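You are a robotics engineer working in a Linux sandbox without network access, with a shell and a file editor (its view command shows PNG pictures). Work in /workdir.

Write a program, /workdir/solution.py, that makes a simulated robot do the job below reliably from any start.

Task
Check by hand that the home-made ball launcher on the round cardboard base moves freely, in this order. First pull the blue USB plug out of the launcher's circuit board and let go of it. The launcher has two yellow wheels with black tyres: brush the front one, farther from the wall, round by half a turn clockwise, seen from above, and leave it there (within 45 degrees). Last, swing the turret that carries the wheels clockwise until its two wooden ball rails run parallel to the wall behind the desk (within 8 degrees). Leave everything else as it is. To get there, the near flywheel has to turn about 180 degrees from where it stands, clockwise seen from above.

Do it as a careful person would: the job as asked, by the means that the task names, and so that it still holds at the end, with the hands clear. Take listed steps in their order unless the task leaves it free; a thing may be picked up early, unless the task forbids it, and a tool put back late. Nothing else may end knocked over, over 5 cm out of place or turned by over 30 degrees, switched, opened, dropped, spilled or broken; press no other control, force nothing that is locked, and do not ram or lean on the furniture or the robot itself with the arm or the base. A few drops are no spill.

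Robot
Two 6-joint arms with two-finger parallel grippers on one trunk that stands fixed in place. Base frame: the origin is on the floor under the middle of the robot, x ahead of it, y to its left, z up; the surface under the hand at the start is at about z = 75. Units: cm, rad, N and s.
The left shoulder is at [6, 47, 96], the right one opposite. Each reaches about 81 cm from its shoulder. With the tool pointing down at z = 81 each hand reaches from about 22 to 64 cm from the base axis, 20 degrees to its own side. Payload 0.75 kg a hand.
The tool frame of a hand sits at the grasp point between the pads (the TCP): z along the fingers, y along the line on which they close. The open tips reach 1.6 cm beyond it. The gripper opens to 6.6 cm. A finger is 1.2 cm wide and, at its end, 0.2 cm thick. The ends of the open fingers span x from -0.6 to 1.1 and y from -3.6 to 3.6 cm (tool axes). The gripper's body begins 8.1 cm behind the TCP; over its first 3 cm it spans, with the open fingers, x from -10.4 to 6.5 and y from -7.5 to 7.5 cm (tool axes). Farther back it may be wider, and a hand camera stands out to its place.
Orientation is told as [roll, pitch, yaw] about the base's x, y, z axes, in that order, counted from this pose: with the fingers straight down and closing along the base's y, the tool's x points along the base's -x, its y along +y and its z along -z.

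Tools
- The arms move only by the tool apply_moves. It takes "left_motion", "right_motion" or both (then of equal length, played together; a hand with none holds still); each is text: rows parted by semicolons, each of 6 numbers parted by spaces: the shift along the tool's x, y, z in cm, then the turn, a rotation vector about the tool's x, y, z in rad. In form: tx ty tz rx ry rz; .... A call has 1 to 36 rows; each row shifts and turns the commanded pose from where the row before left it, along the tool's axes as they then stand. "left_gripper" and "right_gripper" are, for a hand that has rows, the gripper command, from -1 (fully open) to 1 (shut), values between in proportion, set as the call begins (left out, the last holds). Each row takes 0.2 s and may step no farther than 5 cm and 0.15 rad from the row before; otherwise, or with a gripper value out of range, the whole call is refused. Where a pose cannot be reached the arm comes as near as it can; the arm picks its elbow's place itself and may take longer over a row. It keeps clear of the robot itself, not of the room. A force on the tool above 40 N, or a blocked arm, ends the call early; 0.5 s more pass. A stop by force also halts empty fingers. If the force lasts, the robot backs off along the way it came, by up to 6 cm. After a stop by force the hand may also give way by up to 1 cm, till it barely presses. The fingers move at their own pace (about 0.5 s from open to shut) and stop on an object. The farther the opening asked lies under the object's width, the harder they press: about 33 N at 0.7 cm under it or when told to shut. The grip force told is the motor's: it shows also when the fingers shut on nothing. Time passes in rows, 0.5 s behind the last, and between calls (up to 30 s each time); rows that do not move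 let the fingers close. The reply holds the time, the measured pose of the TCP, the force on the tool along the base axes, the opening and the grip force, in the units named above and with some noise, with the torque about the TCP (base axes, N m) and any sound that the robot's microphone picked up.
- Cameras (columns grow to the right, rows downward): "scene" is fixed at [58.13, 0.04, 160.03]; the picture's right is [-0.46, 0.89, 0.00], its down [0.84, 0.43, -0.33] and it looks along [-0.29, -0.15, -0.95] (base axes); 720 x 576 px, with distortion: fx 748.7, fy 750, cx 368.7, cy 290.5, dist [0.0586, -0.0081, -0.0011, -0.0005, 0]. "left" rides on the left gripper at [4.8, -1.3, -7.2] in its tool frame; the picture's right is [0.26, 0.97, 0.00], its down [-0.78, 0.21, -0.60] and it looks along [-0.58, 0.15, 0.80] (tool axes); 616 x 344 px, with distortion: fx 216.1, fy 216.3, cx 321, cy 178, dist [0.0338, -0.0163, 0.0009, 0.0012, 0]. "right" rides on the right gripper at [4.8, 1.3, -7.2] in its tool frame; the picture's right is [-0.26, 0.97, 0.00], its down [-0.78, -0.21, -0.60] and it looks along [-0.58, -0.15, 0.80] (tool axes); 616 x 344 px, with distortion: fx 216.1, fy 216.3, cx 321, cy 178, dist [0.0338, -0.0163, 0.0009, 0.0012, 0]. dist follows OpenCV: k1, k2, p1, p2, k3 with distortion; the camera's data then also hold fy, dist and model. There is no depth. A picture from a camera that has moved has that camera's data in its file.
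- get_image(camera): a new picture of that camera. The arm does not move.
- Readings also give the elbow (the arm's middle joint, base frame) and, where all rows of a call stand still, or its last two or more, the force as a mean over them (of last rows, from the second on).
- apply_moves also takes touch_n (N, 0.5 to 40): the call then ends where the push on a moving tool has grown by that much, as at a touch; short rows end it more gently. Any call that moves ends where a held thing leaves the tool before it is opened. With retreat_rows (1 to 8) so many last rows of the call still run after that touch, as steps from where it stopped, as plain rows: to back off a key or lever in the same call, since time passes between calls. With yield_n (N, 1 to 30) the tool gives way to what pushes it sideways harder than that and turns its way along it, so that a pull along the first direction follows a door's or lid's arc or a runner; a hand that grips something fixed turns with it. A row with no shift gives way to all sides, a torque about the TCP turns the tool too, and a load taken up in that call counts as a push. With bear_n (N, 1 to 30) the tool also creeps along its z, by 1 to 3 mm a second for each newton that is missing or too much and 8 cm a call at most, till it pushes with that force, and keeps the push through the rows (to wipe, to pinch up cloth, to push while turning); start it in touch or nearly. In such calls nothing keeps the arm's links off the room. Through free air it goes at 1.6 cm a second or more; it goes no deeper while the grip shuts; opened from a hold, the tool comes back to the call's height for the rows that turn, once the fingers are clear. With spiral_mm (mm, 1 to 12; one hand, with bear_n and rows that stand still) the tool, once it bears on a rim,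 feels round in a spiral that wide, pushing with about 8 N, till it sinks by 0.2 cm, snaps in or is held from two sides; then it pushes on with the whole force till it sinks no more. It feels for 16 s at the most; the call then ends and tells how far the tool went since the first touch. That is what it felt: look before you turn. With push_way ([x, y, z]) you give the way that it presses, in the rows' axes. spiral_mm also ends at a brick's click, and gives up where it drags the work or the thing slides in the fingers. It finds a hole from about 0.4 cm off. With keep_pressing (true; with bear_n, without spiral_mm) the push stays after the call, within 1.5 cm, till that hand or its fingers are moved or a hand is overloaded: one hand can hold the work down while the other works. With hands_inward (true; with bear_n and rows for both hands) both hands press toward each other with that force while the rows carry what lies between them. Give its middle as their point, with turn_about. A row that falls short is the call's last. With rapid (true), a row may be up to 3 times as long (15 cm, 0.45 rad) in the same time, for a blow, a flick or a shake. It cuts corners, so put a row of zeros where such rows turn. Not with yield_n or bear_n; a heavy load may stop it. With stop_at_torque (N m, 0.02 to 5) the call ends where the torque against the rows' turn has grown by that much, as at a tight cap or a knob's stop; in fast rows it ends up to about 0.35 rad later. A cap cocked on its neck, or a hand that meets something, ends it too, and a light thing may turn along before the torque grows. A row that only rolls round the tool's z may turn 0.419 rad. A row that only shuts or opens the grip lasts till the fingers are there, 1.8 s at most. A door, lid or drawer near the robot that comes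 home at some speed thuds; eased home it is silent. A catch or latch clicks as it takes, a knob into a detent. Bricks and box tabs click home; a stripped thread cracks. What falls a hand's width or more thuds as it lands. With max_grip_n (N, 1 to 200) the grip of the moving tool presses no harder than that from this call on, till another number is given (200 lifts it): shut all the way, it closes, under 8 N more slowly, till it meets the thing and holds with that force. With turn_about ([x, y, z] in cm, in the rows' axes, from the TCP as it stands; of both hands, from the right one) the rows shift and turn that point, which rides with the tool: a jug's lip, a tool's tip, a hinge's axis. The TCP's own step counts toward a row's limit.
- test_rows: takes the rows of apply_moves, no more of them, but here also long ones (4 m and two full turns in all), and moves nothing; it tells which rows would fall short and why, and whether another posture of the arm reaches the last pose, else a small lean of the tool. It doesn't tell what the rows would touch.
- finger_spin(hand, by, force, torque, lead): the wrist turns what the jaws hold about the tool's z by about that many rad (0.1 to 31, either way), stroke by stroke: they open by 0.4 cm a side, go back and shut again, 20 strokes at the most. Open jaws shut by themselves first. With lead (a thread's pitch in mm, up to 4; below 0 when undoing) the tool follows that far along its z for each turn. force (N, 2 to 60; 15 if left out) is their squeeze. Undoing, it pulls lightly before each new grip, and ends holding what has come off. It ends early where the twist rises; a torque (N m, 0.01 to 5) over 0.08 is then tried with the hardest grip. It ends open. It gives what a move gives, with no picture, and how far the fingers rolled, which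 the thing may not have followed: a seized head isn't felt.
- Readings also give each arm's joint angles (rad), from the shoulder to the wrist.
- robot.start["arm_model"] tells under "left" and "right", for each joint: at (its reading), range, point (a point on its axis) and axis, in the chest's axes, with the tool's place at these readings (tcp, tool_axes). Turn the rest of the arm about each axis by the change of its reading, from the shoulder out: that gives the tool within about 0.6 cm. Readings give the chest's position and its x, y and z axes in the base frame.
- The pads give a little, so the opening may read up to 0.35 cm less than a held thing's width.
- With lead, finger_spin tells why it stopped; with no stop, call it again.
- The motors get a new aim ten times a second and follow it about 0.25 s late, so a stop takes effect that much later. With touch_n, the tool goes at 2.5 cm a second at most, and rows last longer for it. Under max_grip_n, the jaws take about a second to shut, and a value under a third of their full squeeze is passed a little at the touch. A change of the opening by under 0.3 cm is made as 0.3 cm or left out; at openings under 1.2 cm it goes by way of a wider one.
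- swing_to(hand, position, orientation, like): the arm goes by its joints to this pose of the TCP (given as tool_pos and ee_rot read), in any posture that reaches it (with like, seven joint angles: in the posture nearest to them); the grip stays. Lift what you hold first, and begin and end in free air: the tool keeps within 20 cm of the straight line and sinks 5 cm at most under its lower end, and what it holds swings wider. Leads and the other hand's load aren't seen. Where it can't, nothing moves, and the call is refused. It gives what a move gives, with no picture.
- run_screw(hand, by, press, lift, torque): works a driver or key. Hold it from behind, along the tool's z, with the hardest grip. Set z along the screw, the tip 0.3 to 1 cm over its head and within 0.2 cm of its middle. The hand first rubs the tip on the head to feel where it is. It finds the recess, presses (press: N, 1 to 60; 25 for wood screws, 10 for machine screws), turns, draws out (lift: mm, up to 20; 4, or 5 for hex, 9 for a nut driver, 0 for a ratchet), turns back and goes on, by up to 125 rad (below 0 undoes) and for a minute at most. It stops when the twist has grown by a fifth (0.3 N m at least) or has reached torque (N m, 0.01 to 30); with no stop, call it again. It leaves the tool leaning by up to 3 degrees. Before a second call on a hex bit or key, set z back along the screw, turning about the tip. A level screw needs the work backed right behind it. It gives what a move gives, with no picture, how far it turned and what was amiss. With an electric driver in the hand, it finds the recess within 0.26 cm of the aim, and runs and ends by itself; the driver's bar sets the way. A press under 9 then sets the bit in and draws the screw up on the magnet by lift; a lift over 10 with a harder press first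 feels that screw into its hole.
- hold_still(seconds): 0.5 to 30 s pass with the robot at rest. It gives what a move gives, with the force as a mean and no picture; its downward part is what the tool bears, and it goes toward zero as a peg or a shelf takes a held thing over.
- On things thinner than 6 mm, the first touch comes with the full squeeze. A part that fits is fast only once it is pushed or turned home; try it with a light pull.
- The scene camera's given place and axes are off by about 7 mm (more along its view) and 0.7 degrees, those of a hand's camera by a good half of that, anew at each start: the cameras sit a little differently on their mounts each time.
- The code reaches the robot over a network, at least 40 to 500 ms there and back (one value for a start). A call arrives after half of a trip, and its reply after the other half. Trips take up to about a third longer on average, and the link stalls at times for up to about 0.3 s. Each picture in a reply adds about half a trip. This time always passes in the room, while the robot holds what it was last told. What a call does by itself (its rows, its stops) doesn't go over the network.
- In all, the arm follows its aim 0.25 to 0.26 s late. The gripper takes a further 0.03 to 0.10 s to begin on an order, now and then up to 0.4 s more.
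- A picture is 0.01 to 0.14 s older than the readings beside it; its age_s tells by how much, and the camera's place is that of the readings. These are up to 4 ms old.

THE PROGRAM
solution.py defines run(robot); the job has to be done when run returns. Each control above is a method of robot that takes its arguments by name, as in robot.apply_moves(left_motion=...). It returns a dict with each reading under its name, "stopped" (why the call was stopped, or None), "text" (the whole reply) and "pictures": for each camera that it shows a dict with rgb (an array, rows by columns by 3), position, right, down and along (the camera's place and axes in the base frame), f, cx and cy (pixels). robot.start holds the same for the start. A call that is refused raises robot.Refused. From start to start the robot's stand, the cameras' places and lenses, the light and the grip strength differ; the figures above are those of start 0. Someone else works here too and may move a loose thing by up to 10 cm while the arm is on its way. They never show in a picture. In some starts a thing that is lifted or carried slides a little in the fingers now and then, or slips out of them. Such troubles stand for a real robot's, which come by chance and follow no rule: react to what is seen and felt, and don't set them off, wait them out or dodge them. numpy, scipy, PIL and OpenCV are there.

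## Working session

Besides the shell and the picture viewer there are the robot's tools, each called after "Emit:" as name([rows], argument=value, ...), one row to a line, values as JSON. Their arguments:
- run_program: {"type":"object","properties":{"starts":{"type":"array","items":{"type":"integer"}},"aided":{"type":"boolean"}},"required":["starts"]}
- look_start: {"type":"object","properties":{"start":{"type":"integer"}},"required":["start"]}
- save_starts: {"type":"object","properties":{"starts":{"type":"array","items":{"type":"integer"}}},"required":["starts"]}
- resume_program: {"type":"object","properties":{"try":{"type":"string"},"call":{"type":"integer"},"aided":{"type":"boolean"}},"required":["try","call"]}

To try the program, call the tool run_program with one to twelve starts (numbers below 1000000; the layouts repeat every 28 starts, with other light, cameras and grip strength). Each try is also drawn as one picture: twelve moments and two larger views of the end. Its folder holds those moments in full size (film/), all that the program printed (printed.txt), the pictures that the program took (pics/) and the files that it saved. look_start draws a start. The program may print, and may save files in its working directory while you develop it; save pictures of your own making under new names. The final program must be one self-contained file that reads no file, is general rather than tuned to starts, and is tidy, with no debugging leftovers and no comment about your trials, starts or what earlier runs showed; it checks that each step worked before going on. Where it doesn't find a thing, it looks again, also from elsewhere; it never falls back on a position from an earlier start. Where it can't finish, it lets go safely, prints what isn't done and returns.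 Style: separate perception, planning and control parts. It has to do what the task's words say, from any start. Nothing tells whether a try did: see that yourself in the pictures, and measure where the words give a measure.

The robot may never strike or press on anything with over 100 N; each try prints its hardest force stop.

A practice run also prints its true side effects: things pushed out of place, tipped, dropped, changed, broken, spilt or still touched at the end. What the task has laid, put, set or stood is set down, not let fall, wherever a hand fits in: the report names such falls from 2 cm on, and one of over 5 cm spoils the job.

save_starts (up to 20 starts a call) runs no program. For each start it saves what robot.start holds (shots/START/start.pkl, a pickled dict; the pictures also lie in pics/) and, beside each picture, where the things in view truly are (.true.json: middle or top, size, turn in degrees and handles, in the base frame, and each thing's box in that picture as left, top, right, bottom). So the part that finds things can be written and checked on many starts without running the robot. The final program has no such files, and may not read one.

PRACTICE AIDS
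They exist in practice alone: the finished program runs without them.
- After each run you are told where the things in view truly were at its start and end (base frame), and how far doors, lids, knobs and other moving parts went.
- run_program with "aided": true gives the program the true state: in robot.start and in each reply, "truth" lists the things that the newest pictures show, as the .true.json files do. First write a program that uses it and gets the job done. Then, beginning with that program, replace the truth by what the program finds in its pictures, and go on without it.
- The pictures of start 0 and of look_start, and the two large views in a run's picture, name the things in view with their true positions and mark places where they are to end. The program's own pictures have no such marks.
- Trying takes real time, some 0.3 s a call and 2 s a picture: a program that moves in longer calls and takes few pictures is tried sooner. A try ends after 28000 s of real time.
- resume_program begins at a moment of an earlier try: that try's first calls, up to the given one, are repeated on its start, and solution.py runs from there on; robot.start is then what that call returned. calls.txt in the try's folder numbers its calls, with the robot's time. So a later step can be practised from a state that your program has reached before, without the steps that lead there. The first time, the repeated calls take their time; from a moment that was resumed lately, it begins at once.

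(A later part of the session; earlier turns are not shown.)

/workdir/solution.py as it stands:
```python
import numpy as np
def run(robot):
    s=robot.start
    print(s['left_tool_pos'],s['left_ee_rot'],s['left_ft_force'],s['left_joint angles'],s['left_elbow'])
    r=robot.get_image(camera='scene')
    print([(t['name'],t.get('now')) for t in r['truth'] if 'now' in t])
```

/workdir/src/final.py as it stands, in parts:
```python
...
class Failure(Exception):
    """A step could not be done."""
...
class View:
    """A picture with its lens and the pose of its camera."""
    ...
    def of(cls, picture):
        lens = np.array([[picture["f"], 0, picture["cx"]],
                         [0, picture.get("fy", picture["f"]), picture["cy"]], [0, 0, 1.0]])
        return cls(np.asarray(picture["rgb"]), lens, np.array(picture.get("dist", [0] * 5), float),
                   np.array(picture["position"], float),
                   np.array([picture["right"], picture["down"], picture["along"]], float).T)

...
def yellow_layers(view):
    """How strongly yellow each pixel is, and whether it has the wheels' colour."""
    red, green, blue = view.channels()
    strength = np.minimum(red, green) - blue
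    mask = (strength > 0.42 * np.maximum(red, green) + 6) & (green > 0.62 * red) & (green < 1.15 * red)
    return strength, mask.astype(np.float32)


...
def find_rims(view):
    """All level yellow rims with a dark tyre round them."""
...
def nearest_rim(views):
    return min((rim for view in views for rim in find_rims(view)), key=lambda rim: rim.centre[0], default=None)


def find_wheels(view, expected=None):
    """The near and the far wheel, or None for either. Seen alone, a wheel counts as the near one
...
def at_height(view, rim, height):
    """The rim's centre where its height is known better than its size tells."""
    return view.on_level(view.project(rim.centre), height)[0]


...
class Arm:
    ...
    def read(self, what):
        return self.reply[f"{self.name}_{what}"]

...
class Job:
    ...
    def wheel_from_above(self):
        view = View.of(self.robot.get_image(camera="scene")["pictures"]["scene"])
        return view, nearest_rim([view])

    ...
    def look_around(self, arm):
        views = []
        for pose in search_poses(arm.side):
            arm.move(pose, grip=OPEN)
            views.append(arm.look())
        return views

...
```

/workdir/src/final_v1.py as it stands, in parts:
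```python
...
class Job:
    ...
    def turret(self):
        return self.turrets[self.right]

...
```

```bash
cd /workdir; sed -n 330,650p src/final.py
```

```text
                seen.append((shot, near, far))
                centre = near.centre
                line = wheel_line(view, near, far) if far else line
        if len(seen) < 3:
            return None

        def misfit(x):
            errors = [x[:6] / JOINT_OFFSET_SPREAD, x[9:10], x[10:] / 0.12]
            for (shot, *rims), slack in zip(seen, x[10:].reshape(-1, 3)):
                view = arm.view(shot, x[:6])
                for rim, place in zip(rims, (0, turn(x[9] * UP) @ WHEEL_TO_WHEEL)):
                    if rim:
                        middle = x[6:9] + slack + place
                        radii = np.linalg.norm(view.on_level(rim.edge, middle[2]) - middle, axis=1)
                        errors.append(np.arcsinh((radii - RIM_RADIUS) / 0.08) * 0.7)
            return np.concatenate(errors)

        x = least_squares(misfit, np.r_[offsets, centre, line or 0, np.zeros(3 * len(seen))],
                          x_scale="jac", max_nfev=40).x
        offsets, centre, line = x[:6], x[6:9], None if line is None else x[9]
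    return (offsets, centre, line) if line is not None and abs(x[10:]).max() < 0.4 else None


# ------------------------------------------------------------------------------------------
# Planning
# ------------------------------------------------------------------------------------------

STROKE_RADIUS = 2.35
# A wire that is pinched with the plug ties it to the board. Coming down this far to the left, one
# finger passes outside the red wire, which then rides over it, and the other inside the green one.
PAST_WIRES = 0.4


def attitude(tilt, yaw=0.0, spin=np.pi):
    """Tool axes with the fingers tilted forward from straight down; the usual spin puts the
    camera on top."""
    return turn(yaw * UP) @ turn([0, -tilt, 0]) @ np.diag([-1.0, 1.0, -1.0]) @ turn(spin * UP)


@dataclass
class Turret:
    """Where the near wheel's top is, and the bearing from it to the far wheel."""
    wheel: np.ndarray
    line: float

    @property
    def pivot(self):
        return self.wheel - turn(self.line * UP) @ NEAR_WHEEL

    def swung(self, angle):
        return Turret(self.pivot + turn((self.line + angle) * UP) @ NEAR_WHEEL, self.line + angle)

    def on_base(self, point, heading):
        return self.pivot + turn(heading * UP) @ point

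    def heading_of_base(self, seated_plug):
        return wrap(bearing(seated_plug - self.pivot) - bearing(PLUG))


def turning_over(start, side):
    """From fingers down to camera on top, drawn back from the desk."""
    place = np.array([min(start[0], 29.0), side * 20.0, 103.0])
    return [(np.r_[place[:2], start[2]], attitude(0, 0, 0)), (place, attitude(30 * DEG, 0, 0)),
            (place, attitude(50 * DEG, 0, side * np.pi / 2)), (place, attitude(62 * DEG, -side * 15 * DEG))]


def parking(wheel, side):
    return wheel + [-17, side * 18, 8], attitude(62 * DEG, -side * 15 * DEG)


def search_poses(side):
    """Views over the desk from high up in front of it."""
    return [(np.array([29.0, side * y, 110.0]), attitude(72 * DEG, -side * yaw * DEG))
            for y, yaw in ((20, 15), (8, 15), (8, -15))]


def survey_poses(wheel, side):
    """Views of the wheels from the side, from high up and from the front, all well clear of them."""
    return [(wheel + [x, side * y, z], attitude(tilt * DEG, -side * yaw * DEG))
            for x, y, z, tilt, yaw in ((-11, 9, 7, 72, 10), (-7, 4, 15, 55, 15), (-10, 1, 7, 60, 5))]


def wheel_view_poses(wheel, side):
    """Views of both wheels between the open fingers and past the feed tube, the best one first."""
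    yaw = (10 - side * 5) * DEG
    return [(wheel + turn(yaw * UP) @ [x, side * y, z], attitude(60 * DEG, yaw))
            for x, y, z in ((-4.6, 1.9, 6), (-6.3, 0.4, 9), (-9, 2.8, 14))]


def lane_pose(wheel, side):
    """A hand between the robot's body and the launcher, where it can sink and rise freely."""
    return wheel + [-10.5, 2 + side * 8, 5], attitude(60 * DEG, -side * 5 * DEG)


def way_home(wheel, side):
    return [lane_pose(wheel, side), parking(wheel, side)]


def plug_pose(plug, heading, back=0.0, up=0.0, left=0.0):
    """The right hand round the plug's body, or back from there, above it and to its left."""
    return plug + turn(heading * UP) @ [-0.8 - back, left, 0.5 + up], attitude(58 * DEG, heading)


def tip_pose(point, axes):
    return point - axes @ FINGERTIP, axes


def hold_pose(spot, heading, back=0.0, up=0.0):
    """The left fingertips on the cardboard, or back from there and above it."""
    yaw = heading - 8 * DEG
    return tip_pose(spot + turn(yaw * UP) @ [-back, 0, up], attitude(60 * DEG, yaw))


def stroke_start(turret, angle):
    """Where a clockwise stroke over the wheel's face begins. Halfway, its push points away from
    the turret's pivot, so that the turret stays."""
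    outward = turret.wheel - turret.pivot
    middle = bearing(outward) + np.arccos(-STROKE_RADIUS / np.linalg.norm(outward))
    return turret.wheel + turn((middle + angle / 2) * UP) @ [STROKE_RADIUS, 0, 0]


def stroke_points(turret, start, angle, swing):
    """The path of a point on the wheel as that turns clockwise and the turret swings."""
    return [turret.swung(share * swing).wheel + turn(-share * angle * UP) @ (start - turret.wheel)
            for share in np.arange(1, 7) / 6]


def stroke_attitudes(side):
    """The steepest first: only the fingers' very ends have grip, their flanks slide. The left
    hand comes straighter from the front, to stay off the feed tube."""
    return [attitude(tilt * DEG, (9 - side * 23) * DEG) for tilt in (30, 33, 36, 38)]


def crossbar_pose(turret, up=0.0):
    """The right hand round the free end of the crossbar, or above it."""
    axes = turn(turret.line * UP)
    return turret.pivot + axes @ (CROSSBAR + [-0.3 * up, 0, 0.3 + up]), attitude(48 * DEG, turret.line)


# ------------------------------------------------------------------------------------------
# Control
# ------------------------------------------------------------------------------------------

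JOINTS = [0, 1, 3, 4, 5, 6]
JOINT_OFFSET_SPREAD = np.array([1.2, 1.2, 1.2, 3, 3, 3]) * DEG
FRICTION_LEAD = np.array([0.003, 0.020, 0.008, 0.003, 0.004, 0.004])
JOINT_STIFFNESS = np.array([450.0, 220.0, 265.0, 80.0, 300.0, 40.0])    # N m / rad
TIP_STIFFNESS = 8.0     # N / cm, upward


class Arm:
    """One arm with its camera and the turret as that sees it. Poses are corrected for the joint
    offsets, and each soft joint is aimed ahead of its goal by as much as its friction was last
    seen to hold it back."""

    def __init__(self, robot, name):
        self.robot, self.name, self.side = robot, name, 1 if name == "left" else -1
        self.reply = robot.start
        self.model = {key: np.array(robot.start["arm_model"][name][key], float)
                      for key in ("at", "range", "point", "axis", "tcp", "tool_axes")}
        self.offsets, self.mount_shift = np.zeros(6), np.zeros(3)
        self.aim = self.joints
        self.leads = np.array([-FRICTION_LEAD, FRICTION_LEAD])
        self.way_out = []
        self.turret = None

    def read(self, what):
        return self.reply[f"{self.name}_{what}"]

    @property
    def joints(self):
        return np.array(self.read("joint angles"))[JOINTS]

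    @property
    def pose(self):
        return self.forward(self.joints + self.offsets)

    @property
    def tip(self):
        position, axes = self.pose
        return position + axes @ FINGERTIP

    def forward(self, joints):
        model, rotation = self.model, np.eye(3)
        position = np.array(self.robot.start["chest position"], float)
        for index, angle in zip(JOINTS, joints):
            axis, point = model["axis"][index], model["point"][index]
            step = turn(axis / np.linalg.norm(axis) * (angle - model["at"][index]))
            position, rotation = position + rotation @ (point - step @ point), rotation @ step
        return position + rotation @ model["tcp"], rotation @ model["tool_axes"].T

    def inverse(self, position, rotation, near):
        def miss(joints):
            place, axes = self.forward(joints + self.offsets)
            return np.r_[place - position, 14 * (axes - rotation).ravel()]

        low, high = self.model["range"][JOINTS].T + [[0.04], [-0.04]]
        return least_squares(miss, np.clip(near, low + 1e-3, high - 1e-3), bounds=(low, high),
                             method="dogbox", xtol=1e-5).x

    def bend(self, pose):
        """How far the elbow is still bent at this pose; zero if it is out of reach."""
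        joints = self.inverse(*pose, self.joints)
        return joints[2] * (np.linalg.norm(self.forward(joints + self.offsets)[0] - pose[0]) < 0.05)

    def shoot(self):
        """A picture in tool axes, with the joint angles at which it was taken."""
        view = View.of(self.robot.get_image(camera=self.name)["pictures"][self.name])
        axes = Rotation.from_euler("xyz", self.read("ee_rot")).as_matrix() @ np.diag([-1.0, 1.0, -1.0])
        return view.moved(-axes.T @ self.read("tool_pos"), axes.T), self.joints

    def view(self, shot, offsets=None):
        view, joints = shot
        position, rotation = self.forward(joints + (self.offsets if offsets is None else offsets))
        return view.moved(position + rotation @ self.mount_shift, rotation)

    def look(self):
        return self.view(self.shoot())

    def play(self, aims, grip=None, **options):
        """Run through these joint aims, one row each where the robot allows that. Tells whether
        the robot took them all as they were."""
        rows, ends, taken = [], [], True
        for start, end in zip([self.aim] + aims, aims):
            (a, axes_a), (b, axes_b) = self.forward(start), self.forward(end)
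            spin = turn_vector(axes_a.T @ axes_b)
            count = 1 + int(max(np.linalg.norm(b - a) / 4.5, np.linalg.norm(spin) / 0.14))
            for k in range(count):
                rows.append(np.r_[(axes_a @ turn(spin * k / count)).T @ (b - a), spin] / count)
                ends.append(start + (end - start) * (k + 1) / count)
        if grip is not None:
            options[f"{self.name}_gripper"] = grip
        for first in range(0, len(rows), 36):
            motion = ";".join(" ".join(f"{value:.5f}" for value in row) for row in rows[first:first + 36])
            self.reply = self.robot.apply_moves(**{f"{self.name}_motion": motion}, **options)
            if self.reply["stopped"]:
                self.aim = self.joints
                raise Failure(f"the {self.name} hand was stopped ({self.reply['stopped']})")
            self.aim = ends[first:first + 36][-1]
            if "out of reach" in self.reply["text"]:
                self.aim, taken = self.joints + np.clip(self.aim - self.joints, *self.leads), False
        return taken

    def joint_path(self, poses, step):
        path, (position, rotation) = [self.joints], self.pose
        for index, (goal, axes) in enumerate(poses, 1):
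            spin = turn_vector(rotation.T @ axes)
            count = 1 + int(max(np.linalg.norm(goal - position) / step, np.linalg.norm(spin) / 0.12))
            shares = np.arange(1, count + 1) / count
            if index == len(poses) and step > 1:
                shares = np.r_[shares[:-1], 1 - np.array([0.45, 0.15, 0]) / count]
            for share in shares:
                path.append(self.inverse(position + share * (goal - position),
                                         rotation @ turn(share * spin), path[-1]))
            position, rotation = goal, axes

    def move(self, *poses, step=3.0, grip=None, load=None):
        """Go through these poses by steps of this length. With a load (N, downward) the hand
        is in touch with something."""
        path = self.joint_path(poses, step)
        push = np.zeros(6) if load is None else self.push(load)
        lead, aims = np.clip(self.aim - path[0], *self.leads), []
        for start, end in zip(path, path[1:]):
            wanted = np.where(end - start > 2e-4, self.leads[1], np.where(end - start < -2e-4, self.leads[0], lead))
            if abs(start + wanted + push - (aims[-1] if aims else self.aim)).max() > 0.01:
                aims.append(start + wanted + push)
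            aims.append(end + wanted + push)
            lead = wanted
        if self.play(aims, grip) and load is None:
            self.learn_leads(path)

    def shift(self, by):
        """Go straight on from where the hand is, in touch with something at first."""
        position, axes = self.pose
        self.move((position + by, axes), step=0.9, load=0)

    def learn_leads(self, path):
        lead = self.aim - self.joints
        for joint, way in enumerate((path[-1] > path[-2]).astype(int)):
            moved = (self.joints - path[0])[joint] * (2 * way - 1) > 0.004
            change = lead[joint] - self.leads[way, joint]
            if moved or change * (2 * way - 1) > 0:
                self.leads[way, joint] += change
                self.leads[1 - way, joint] += change / 2
        self.leads = np.sort(self.leads, axis=0)

    def go(self, pose, within=0.3, **options):
        """Go to a pose in free air and close in on it."""
        for _ in range(3):
            self.move(pose, **options)
            miss = np.linalg.norm(self.pose[0] - pose[0])
            if miss < within:
                return
        if miss > within + 0.7:
            raise Failure(f"the {self.name} hand does not get to where it is needed")

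    def push(self, force):
        """The change of the joint aims that presses straight down with this force."""
        joints = self.joints
        height = self.forward(joints)[0][2]
        levers = np.array([self.forward(joints + nudge)[0][2] - height for nudge in np.eye(6) * 1e-4]) / 1e-2
        return -force * levers / JOINT_STIFFNESS

    def lean(self, force):
        """Press down harder by this much."""
        change = self.push(force)
        self.play([self.aim + change * min(k / 4, 1) for k in range(1, 7)])

    def press(self, force):
        """Lean down until the force reading has come to this. Tells whether it has."""
        level = self.tip[2]
        for _ in range(8):
            missing = force - self.reply.get(f"{self.name}_mean force", self.read("ft_force"))[2]
            if missing < 2.5 or level - self.tip[2] > 2:
                break
            self.lean(min(0.8 * missing, 12))
        return missing < 5

    def grip(self, command, **options):
        self.play([self.aim] * 4, command, **options)
```

```bash
cd /workdir; sed -n 650,939p src/final.py
```

```text
        self.play([self.aim] * 4, command, **options)
        return self.read("gripper_width")

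    def leave(self):
        """Let go of what is held and take the way out into free air."""
        if self.read("gripper_width") > 0.5 and self.read("finger_force") > 4:
            self.grip(AJAR)
        if self.way_out and np.linalg.norm(self.way_out[0][0] - self.pose[0]) < 4:
            self.move(self.way_out.pop(0), step=0.7, load=0)
        if self.way_out:
            self.move(*self.way_out)
        self.way_out = []


# ------------------------------------------------------------------------------------------
# The job
# ------------------------------------------------------------------------------------------

HOLD_FORCE = 29.0
PULL_LOAD = 8.0
BRUSH_FORCE = 6.0
PULL = 3.0
EASY_BEND = 0.85            # a straighter arm moves jerkily and misreads forces
STROKE = 38 * DEG           # well under the spokes' spacing, so that turns can be counted
WHEEL_GOAL = 174 * DEG      # the turret's swing adds to it as seen from above
SHORT_OF_WALL = 0.5 * DEG   # the turret's end stop lies just beyond


class Job:
    """The steps and what is known so far. Each arm places things in its own corrected frame;
    the wall is in that of the right arm."""

    def __init__(self, robot):
        self.robot = robot
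        self.left, self.right = Arm(robot, "left"), Arm(robot, "right")
        self.wall = self.turret_on_base = None
        self.spokes, self.turned, self.stroke = None, 0.0, 0.0

    # Looking

    def wheel_from_above(self):
        view = View.of(self.robot.get_image(camera="scene")["pictures"]["scene"])
        return view, nearest_rim([view])

    def check_in_place(self, before):
        view, rim = self.wheel_from_above()
        if before and rim and np.linalg.norm(at_height(view, rim, before.centre[2]) - before.centre) > 0.7:
            raise Failure("the launcher has been moved")

    def look_around(self, arm):
        views = []
        for pose in search_poses(arm.side):
            arm.move(pose, grip=OPEN)
            views.append(arm.look())
        return views

    def search(self, arm, by_hand):
        """Roughly where the near wheel is."""
        rim = None if by_hand else self.wheel_from_above()[1]
        rim = rim or nearest_rim(self.look_around(arm))
        if rim is None:
            raise Failure("the launcher's wheels are not to be seen")
        return rim.centre

    def calibrate(self, arm, wheel, poses, shots):
        """Add shots from these poses and correct the arm by all of them. Tells whether they agree."""
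        for pose in poses:
            arm.move(pose, grip=OPEN)
            shots.append(arm.shoot())
        arm.mount_shift = camera_mount_shift([view for view, _ in shots], arm.read("gripper_width") / 2)
        fit = fit_joint_offsets(arm, shots, wheel)
        if fit:
            arm.offsets, arm.turret = fit[0], Turret(*fit[1:])
        return fit is not None

    def survey(self, arm):
        """Find the turret, first from a distance and then from close by."""
        for by_hand in (False, True):
            wheel, shots = self.search(arm, by_hand), []
            arm.way_out = way_home(wheel, arm.side)
            found = self.calibrate(arm, wheel, survey_poses(wheel, arm.side), shots)
            wheel = arm.turret.wheel if found else wheel + 2 * UP
            if self.calibrate(arm, wheel, wheel_view_poses(wheel, arm.side)[:1], shots):
                if arm is self.right:
                    self.wall = wall_normal([arm.view(shot) for shot in shots], arm.turret.wheel)
                return
            arm.leave()
        raise Failure(f"the {arm.name} camera does not show the wheels in one place")

    def look_at_wheels(self, arm):
        """Bring the turret and the count of the near wheel's turning up to date."""
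        for _ in range(2):
            for pose in wheel_view_poses(arm.turret.wheel, arm.side):
                arm.move(pose, grip=OPEN)
                arm.way_out = way_home(arm.turret.wheel, arm.side)
                view = arm.look()
                near, far = find_wheels(view)
                phase = far and spoke_phase(view, near.centre)
                if phase is not None:
                    arm.turret = Turret(at_height(view, near, arm.turret.wheel[2]), wheel_line(view, near, far))
                    return self.count_turning(phase - arm.turret.line)
            arm.leave()
            self.survey(arm)
        raise Failure("the wheel's spokes are not to be seen")

    def count_turning(self, spokes):
        """The spokes are all alike, so the turn is taken to lie between none and the whole stroke."""
        if self.spokes is not None:
            likely = 0.55 * self.stroke
            self.turned += likely + wrap(self.spokes - spokes - likely, 2 * np.pi / SPOKES)
        self.spokes, self.stroke = spokes, 0.0

    def look_at_wall(self):
        self.wall = wall_normal(self.look_around(self.right), self.right.turret.wheel)
        if self.wall is None:
            raise Failure("the wall is not to be seen")

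    def look_at_plug(self, heading):
        """The plug's middle, seen from above its socket and then from closer by; or None."""
        arm = self.right
        seat = arm.turret.on_base(PLUG, heading)
        way_out = [plug_pose(seat, heading, 6.5, 7)] + way_home(arm.turret.wheel, arm.side)
        for up, grip in ((7, AJAR), (11, OPEN)):
            arm.go(plug_pose(seat, heading, 6.5, up), grip=grip)
            arm.way_out = list(way_out)
            plug = find_plug(arm.look(), seat - ahead(heading), heading, 3.5)
            if plug is not None:
                arm.go(plug_pose(plug, heading, 3.5, 4), grip=AJAR)
                closer = find_plug(arm.look(), plug, heading, 1.0)
                return plug if closer is None else closer
        return None

    # Acting

    def get_ready(self):
        for arm in (self.left, self.right):
            arm.move(*turning_over(arm.pose[0], arm.side), grip=OPEN)

    def hold_base(self, seen):
        """Press the cardboard down with the left fingertips."""
        arm, turret = self.left, self.left.turret
        heading = turret.line - self.turret_on_base
        spot = turret.on_base(BARE_CARDBOARD, heading)
        way = [hold_pose(spot, heading, *away) for away in ((7.5, 7), (5, 4.5), (0.8, 2.2))]
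        arm.way_out = way_home(turret.wheel, arm.side)
        arm.move(lane_pose(turret.wheel, arm.side), way[0], grip=SHUT)
        arm.way_out.insert(0, way[0])
        arm.go(way[1])
        self.check_in_place(seen)
        arm.way_out[:0] = way[2], way[1]
        arm.move(way[2], hold_pose(spot, heading, 0, 0.5), step=1.0)
        if not arm.press(HOLD_FORCE) or abs(arm.tip[2] - spot[2]) > 1.2:
            raise Failure("the left hand has no hold on the cardboard")

    def pull_plug(self, plug, heading):
        """Bear down a little at first, which keeps this side of the base from sliding, and go on
        only with a plug that is free. Tells whether it was heard to come out and stayed in the grip."""
        arm, gap, popped = self.right, self.plug_gap(plug, heading), False
        arm.way_out.insert(0, plug_pose(plug, heading, 2, 3))
        arm.go(plug_pose(plug, heading, 0.3, 1.8, PAST_WIRES), within=0.2, grip=ROUND_PLUG)
        arm.go(plug_pose(plug, heading, 0, 0, PAST_WIRES), within=0.25, step=0.7)
        arm.go(plug_pose(plug, heading), within=0.25, grip=AJAR)
        if 0.8 < arm.grip(SHUT, max_grip_n=200) < 1.8:
            (position, axes), way = arm.pose, -np.clip(PULL - gap, 1, PULL) * ahead(heading) - 0.1 * UP
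            arm.move((position + 0.7 * way, axes), step=0.5, load=PULL_LOAD)
            popped = "pop" in str(arm.reply.get("heard"))
            if popped or gap > 1:
                arm.move((position + way, axes), step=0.5, load=0)
        came_out = popped and arm.read("gripper_width") > 0.8
        arm.grip(AJAR)
        arm.shift(3 * UP)
        return came_out

    def plug_gap(self, plug, heading):
        """How far the plug lies from its seat, outward."""
        return (self.right.turret.on_base(PLUG, heading) - plug) @ ahead(heading)

    def unplug(self):
        arm, seen = self.right, self.wheel_from_above()[1]
        self.survey(self.left)
        self.left.leave()
        self.survey(arm)
        arm.move(lane_pose(arm.turret.wheel, arm.side))
        self.check_in_place(seen)
        if self.turret_on_base is None:
            plug = self.look_at_plug(arm.turret.line - TURRET_TRAVEL / 2)
            if plug is None:
                raise Failure("the plug is not to be seen")
            self.turret_on_base = arm.turret.line - arm.turret.heading_of_base(plug)
        heading = arm.turret.line - self.turret_on_base
        self.hold_base(seen)
        plug = self.look_at_plug(heading)
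        if plug is None:
            raise Failure("the plug is not to be seen")
        came_out = self.pull_plug(plug, heading)
        plug = self.look_at_plug(heading)
        self.left.leave()
        arm.move(*arm.way_out[:-1])
        self.look_at_wheels(arm)
        if not (came_out if plug is None else self.plug_gap(plug, heading) > 0.6 * PULL):
            raise Failure("the plug has not come clear of its socket")

    def brush(self, arm, angle, swing):
        """One stroke of the shut fingertips, to turn the wheel clockwise by this angle. They end
        high enough to open without dragging the wheel back."""
        turret = arm.turret
        start, choices = stroke_start(turret, angle), stroke_attitudes(arm.side)
        axes = next((axes for axes in choices if arm.bend(tip_pose(start, axes)) > EASY_BEND), choices[-1])
        arm.move(tip_pose(start + 3 * UP, axes), grip=SHUT)
        arm.way_out.insert(0, tip_pose(start + 3 * UP, axes))
        arm.go(tip_pose(start + 1.8 * UP, axes), within=0.4, step=0.7)
        arm.move(tip_pose(start + 0.5 * UP, axes), step=0.5)
        arm.lean(BRUSH_FORCE + TIP_STIFFNESS * np.clip(arm.tip[2] - start[2], 0, 1))
        self.stroke, points = angle, stroke_points(turret, arm.tip, angle, swing)
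        arm.move(*[tip_pose(point, arm.pose[1]) for point in points], step=0.7, load=BRUSH_FORCE)
        arm.go(tip_pose(points[-1] + 4 * UP, axes), within=0.7, step=0.9)

    def turn_wheel(self):
        """Stroke by stroke, with the arm that has to stretch less; each stroke also leads the
        turret back to where it stood."""
        idle, arm = sorted((self.left, self.right), key=lambda arm: arm.bend(
            tip_pose(stroke_start(arm.turret, STROKE), stroke_attitudes(arm.side)[-1])))
        idle.leave()
        self.look_at_wheels(arm)
        line = arm.turret.line
        for _ in range(10):
            if abs(WHEEL_GOAL - self.turned) < 10 * DEG:
                return
            self.brush(arm, np.clip(WHEEL_GOAL - self.turned, -STROKE, STROKE),
                       np.clip(line - arm.turret.line, -3 * DEG, 3 * DEG))
            self.look_at_wheels(arm)
        if abs(WHEEL_GOAL - self.turned) > 25 * DEG:
            raise Failure(f"the wheel has turned by {self.turned / DEG:.0f} degrees")

    def swing(self, angle):
        """Take the crossbar's free end and lead it round the pivot by this angle."""
        arm, turret = self.right, self.right.turret
        arm.move(crossbar_pose(turret, 7), grip=ROUND_CROSSBAR)
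        arm.way_out.insert(0, crossbar_pose(turret, 7))
        arm.go(crossbar_pose(turret, 2.5))
        arm.go(crossbar_pose(turret), within=0.3, step=0.7)
        if 1.2 < arm.grip(SHUT, max_grip_n=10) < 2.6:
            arm.turret = turret.swung(angle)
            arm.move(*[crossbar_pose(turret.swung(a)) for a in np.linspace(0, angle, 9)[1:]], step=0.7, load=0)
        arm.grip(ROUND_CROSSBAR)
        arm.shift(3 * UP)
        arm.move(crossbar_pose(arm.turret, 8))

    def swing_turret(self):
        arm = self.right
        self.left.leave()
        if self.wall is None:
            self.look_at_wall()
        self.look_at_wheels(arm)
        for _ in range(3):
            angle = wrap(self.wall + SHORT_OF_WALL - arm.turret.line)
            if abs(angle) < 2.5 * DEG:
                return
            self.swing(angle)
            self.look_at_wheels(arm)
        if abs(wrap(self.wall - arm.turret.line)) > 5 * DEG:
            raise Failure("the rails do not stay parallel to the wall")

    def clear_hands(self):
        for arm in (self.right, self.left):
            for _ in range(2):
                with suppress(Failure, self.robot.Refused):
                    arm.leave()


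def run(robot):
    job = Job(robot)
    steps = [("turn the hands to the launcher", job.get_ready), ("pull the USB plug", job.unplug),
             ("turn the front wheel", job.turn_wheel), ("swing the turret", job.swing_turret)]
    failures = 0
    while steps and failures < 5:
        name, step = steps[0]
        try:
            step()
            steps.pop(0)
        except (Failure, robot.Refused) as trouble:
            failures += 1
            print(f"Could not {name}: {trouble}.")
            job.clear_hands()
    job.clear_hands()
    if steps:
        print("Not done: " + ", ".join(name for name, _ in steps) + ".")
    else:
        print(f"Done: the plug is out, the wheel has turned by {job.turned / DEG:.0f} degrees and the rails "
              f"lie {abs(wrap(job.right.turret.line - job.wall)) / DEG:.0f} degrees off the wall's line.")
```

```bash
cd /workdir; python - <<'E'
p='src/final.py'
s=open(p).read()
s=s.replace('''    mask = (strength > 0.42 * np.maximum(red, green) + 6) & (green > 0.62 * red) & (green < 1.15 * red)
''','''    enough = np.minimum(0.42 * np.maximum(red, green) + 6, 68)      # bright light washes it out
    mask = (strength > enough) & (green > 0.62 * red) & (green < 1.15 * red)
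''')
s=s.replace('''    def wheel_from_above(self):
        view = View.of(self.robot.get_image(camera="scene")["pictures"]["scene"])
        return view, nearest_rim([view])

    def check_in_place(self, before):
        view, rim = self.wheel_from_above()
        if before and rim and np.linalg.norm(at_height(view, rim, before.centre[2]) - before.centre) > 0.7:
            raise Failure("the launcher has been moved")
''','''    def look_from_above(self):
        return View.of(self.robot.get_image(camera="scene")["pictures"]["scene"])

    def check_in_place(self, before):
        view = self.look_from_above()
        shifts = [np.linalg.norm(at_height(view, rim, before.centre[2]) - before.centre)
                  for rim in find_rims(view) if before]
        if min(shifts, default=0) > 0.7:
            raise Failure("the launcher has been moved")
''')
s=s.replace('''        """Roughly where the near wheel is."""
        rim = None if by_hand else self.wheel_from_above()[1]
        rim = rim or nearest_rim(self.look_around(arm))
        if rim is None:
            raise Failure("the launcher's wheels are not to be seen")
        return rim.centre
''','''        """Roughly where the near wheel is. A wheel that shows alone from above may be the far
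        one, so a hand camera has to bear it out."""
        above = self.look_from_above()
        near = find_wheels(above, self.left.turret and self.left.turret.wheel)[0]
        if by_hand or near is None:
            near = nearest_rim(self.look_around(arm)) or nearest_rim([above])
            if near is None:
                raise Failure("the launcher's wheels are not to be seen")
            if not by_hand:
                near = find_wheels(above, near.centre)[0] or near
        return near.centre
''')
s=s.replace('''        arm, seen = self.right, self.wheel_from_above()[1]
''','''        arm, seen = self.right, nearest_rim([self.look_from_above()])
''')
open(p,'w').write(s)
E
grep -n "wheel_from_above" src/*.py; diff src/final_v6.py src/final.py; cat t_scene.py; cat t_line.py
```

```text
src/exp2.py:6:_w=Job.wheel_from_above
src/exp2.py:7:Job.wheel_from_above=lambda s:(_w(s)[0],None)
src/final_v1.py:679:    def wheel_from_above(self):
src/final_v1.py:684:        before, (view, rim) = self.seen_from_above, self.wheel_from_above()
src/final_v1.py:691:        self.seen_from_above = self.wheel_from_above()[1]
src/final_v2.py:677:    def wheel_from_above(self):
src/final_v2.py:682:        view, rim = self.wheel_from_above()
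src/final_v2.py:688:        rim = None if by_hand else self.wheel_from_above()[1]
src/final_v2.py:804:        seen = self.wheel_from_above()[1]
src/final_v3.py:683:    def wheel_from_above(self):
src/final_v3.py:688:        view, rim = self.wheel_from_above()
src/final_v3.py:694:        rim = None if by_hand else self.wheel_from_above()[1]
src/final_v3.py:818:        arm, seen = self.right, self.wheel_from_above()[1]
src/final_v4.py:687:    def wheel_from_above(self):
src/final_v4.py:692:        view, rim = self.wheel_from_above()
src/final_v4.py:705:        rim = None if by_hand else self.wheel_from_above()[1]
src/final_v4.py:822:        arm, seen = self.right, self.wheel_from_above()[1]
src/final_v5.py:687:    def wheel_from_above(self):
src/final_v5.py:692:        view, rim = self.wheel_from_above()
src/final_v5.py:705:        rim = None if by_hand else self.wheel_from_above()[1]
src/final_v5.py:823:        arm, seen = self.right, self.wheel_from_above()[1]
src/final_v6.py:690:    def wheel_from_above(self):
src/final_v6.py:695:        view, rim = self.wheel_from_above()
src/final_v6.py:708:        rim = None if by_hand else self.wheel_from_above()[1]
src/final_v6.py:828:        arm, seen = self.right, self.wheel_from_above()[1]
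126c126,127
<     mask = (strength > 0.42 * np.maximum(red, green) + 6) & (green > 0.62 * red) & (green < 1.15 * red)
---
>     enough = np.minimum(0.42 * np.maximum(red, green) + 6, 68)      # bright light washes it out
>     mask = (strength > enough) & (green > 0.62 * red) & (green < 1.15 * red)
690,692c691,692
<     def wheel_from_above(self):
<         view = View.of(self.robot.get_image(camera="scene")["pictures"]["scene"])
<         return view, nearest_rim([view])
---
>     def look_from_above(self):
>         return View.of(self.robot.get_image(camera="scene")["pictures"]["scene"])
695,696c695,698
<         view, rim = self.wheel_from_above()
<         if before and rim and np.linalg.norm(at_height(view, rim, before.centre[2]) - before.centre) > 0.7:
---
>         view = self.look_from_above()
>         shifts = [np.linalg.norm(at_height(view, rim, before.centre[2]) - before.centre)
>                   for rim in find_rims(view) if before]
>         if min(shifts, default=0) > 0.7:
707,712c709,719
<         """Roughly where the near wheel is."""
<         rim = None if by_hand else self.wheel_from_above()[1]
<         rim = rim or nearest_rim(self.look_around(arm))
<         if rim is None:
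<             raise Failure("the launcher's wheels are not to be seen")
<         return rim.centre
---
>         """Roughly where the near wheel is. A wheel that shows alone from above may be the far
>         one, so a hand camera has to bear it out."""
>         above = self.look_from_above()
>         near = find_wheels(above, self.left.turret and self.left.turret.wheel)[0]
>         if by_hand or near is None:
>             near = nearest_rim(self.look_around(arm)) or nearest_rim([above])
>             if near is None:
>                 raise Failure("the launcher's wheels are not to be seen")
>             if not by_hand:
>                 near = find_wheels(above, near.centre)[0] or near
>         return near.centre
828c835
<         arm, seen = self.right, self.wheel_from_above()[1]
---
>         arm, seen = self.right, nearest_rim([self.look_from_above()])
import sys,glob,json,cv2,numpy as np,warnings,collections
warnings.simplefilter('ignore')
sys.path.insert(0,'src'); import final as F
np.set_printoptions(precision=1,suppress=True)
def view(f):
    with open(f[:-3]+'json') as h: p=json.load(h)
    p['rgb']=cv2.imread(f)[:,:,::-1].copy(); return F.View.of(p)
if __name__=='__main__':
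    C=collections.Counter()
    for d in sorted(sum([glob.glob(f'runs/{r}_*') for r in sys.argv[1:]],[])):
        fs=sorted(glob.glob(d+'/pics/*scene.png'))[1:6]
        n=[len(F.find_rims(view(f))) for f in fs]; C[tuple(n)]+=1
        if n[:2]!=[2,2]: print(d,n,[[r.centre for r in F.find_rims(view(f))] for f in fs[:2]])
    print(C)
import sys,glob,json,cv2,numpy as np
sys.path.insert(0,'src'); import final as F
np.set_printoptions(precision=1,suppress=True)
for run in sys.argv[1:]:
    print(run)
    for f in sorted(glob.glob(f'runs/{run}/pics/*.png')):
        with open(f[:-3]+'json') as h: p=json.load(h)
        p['rgb']=cv2.imread(f)[:,:,::-1].copy(); v=F.View.of(p)
        n,fa=F.find_wheels(v)
        if fa:
            l=F.wheel_line(v,n,fa); ph=[F.spoke_phase(v,w.centre) for w in (n,fa)]
            print(' ',f.split('/')[-1],n.centre,'line %.1f'%(l/F.DEG),'phases',[None if q is None else round(((q-l)/F.DEG)%72,1) for q in ph])
```

```bash
cd /workdir; cp src/final.py solution.py; python -c "import solution" && python t_scene.py 055
```

```text
runs/055_start65 [1, 1, 1, 1, 1] [[array([48.8, -0.2, 90.4])], [array([48.8, -0.2, 90.4])]]
runs/055_start66 [3, 3, 3, 3, 3] [[array([52.4, -0.1, 91.4]), array([62. ,  3.4, 92. ]), array([ 73.7, -12.3,  87.3])], [array([52.4, -0.1, 91.4]), array([62. ,  3.4, 92. ]), array([ 73.4, -12.2,  87.6])]]
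Counter({(2, 2, 2, 2, 2): 10, (1, 1, 1, 1, 1): 1, (3, 3, 3, 3, 3): 1})
```

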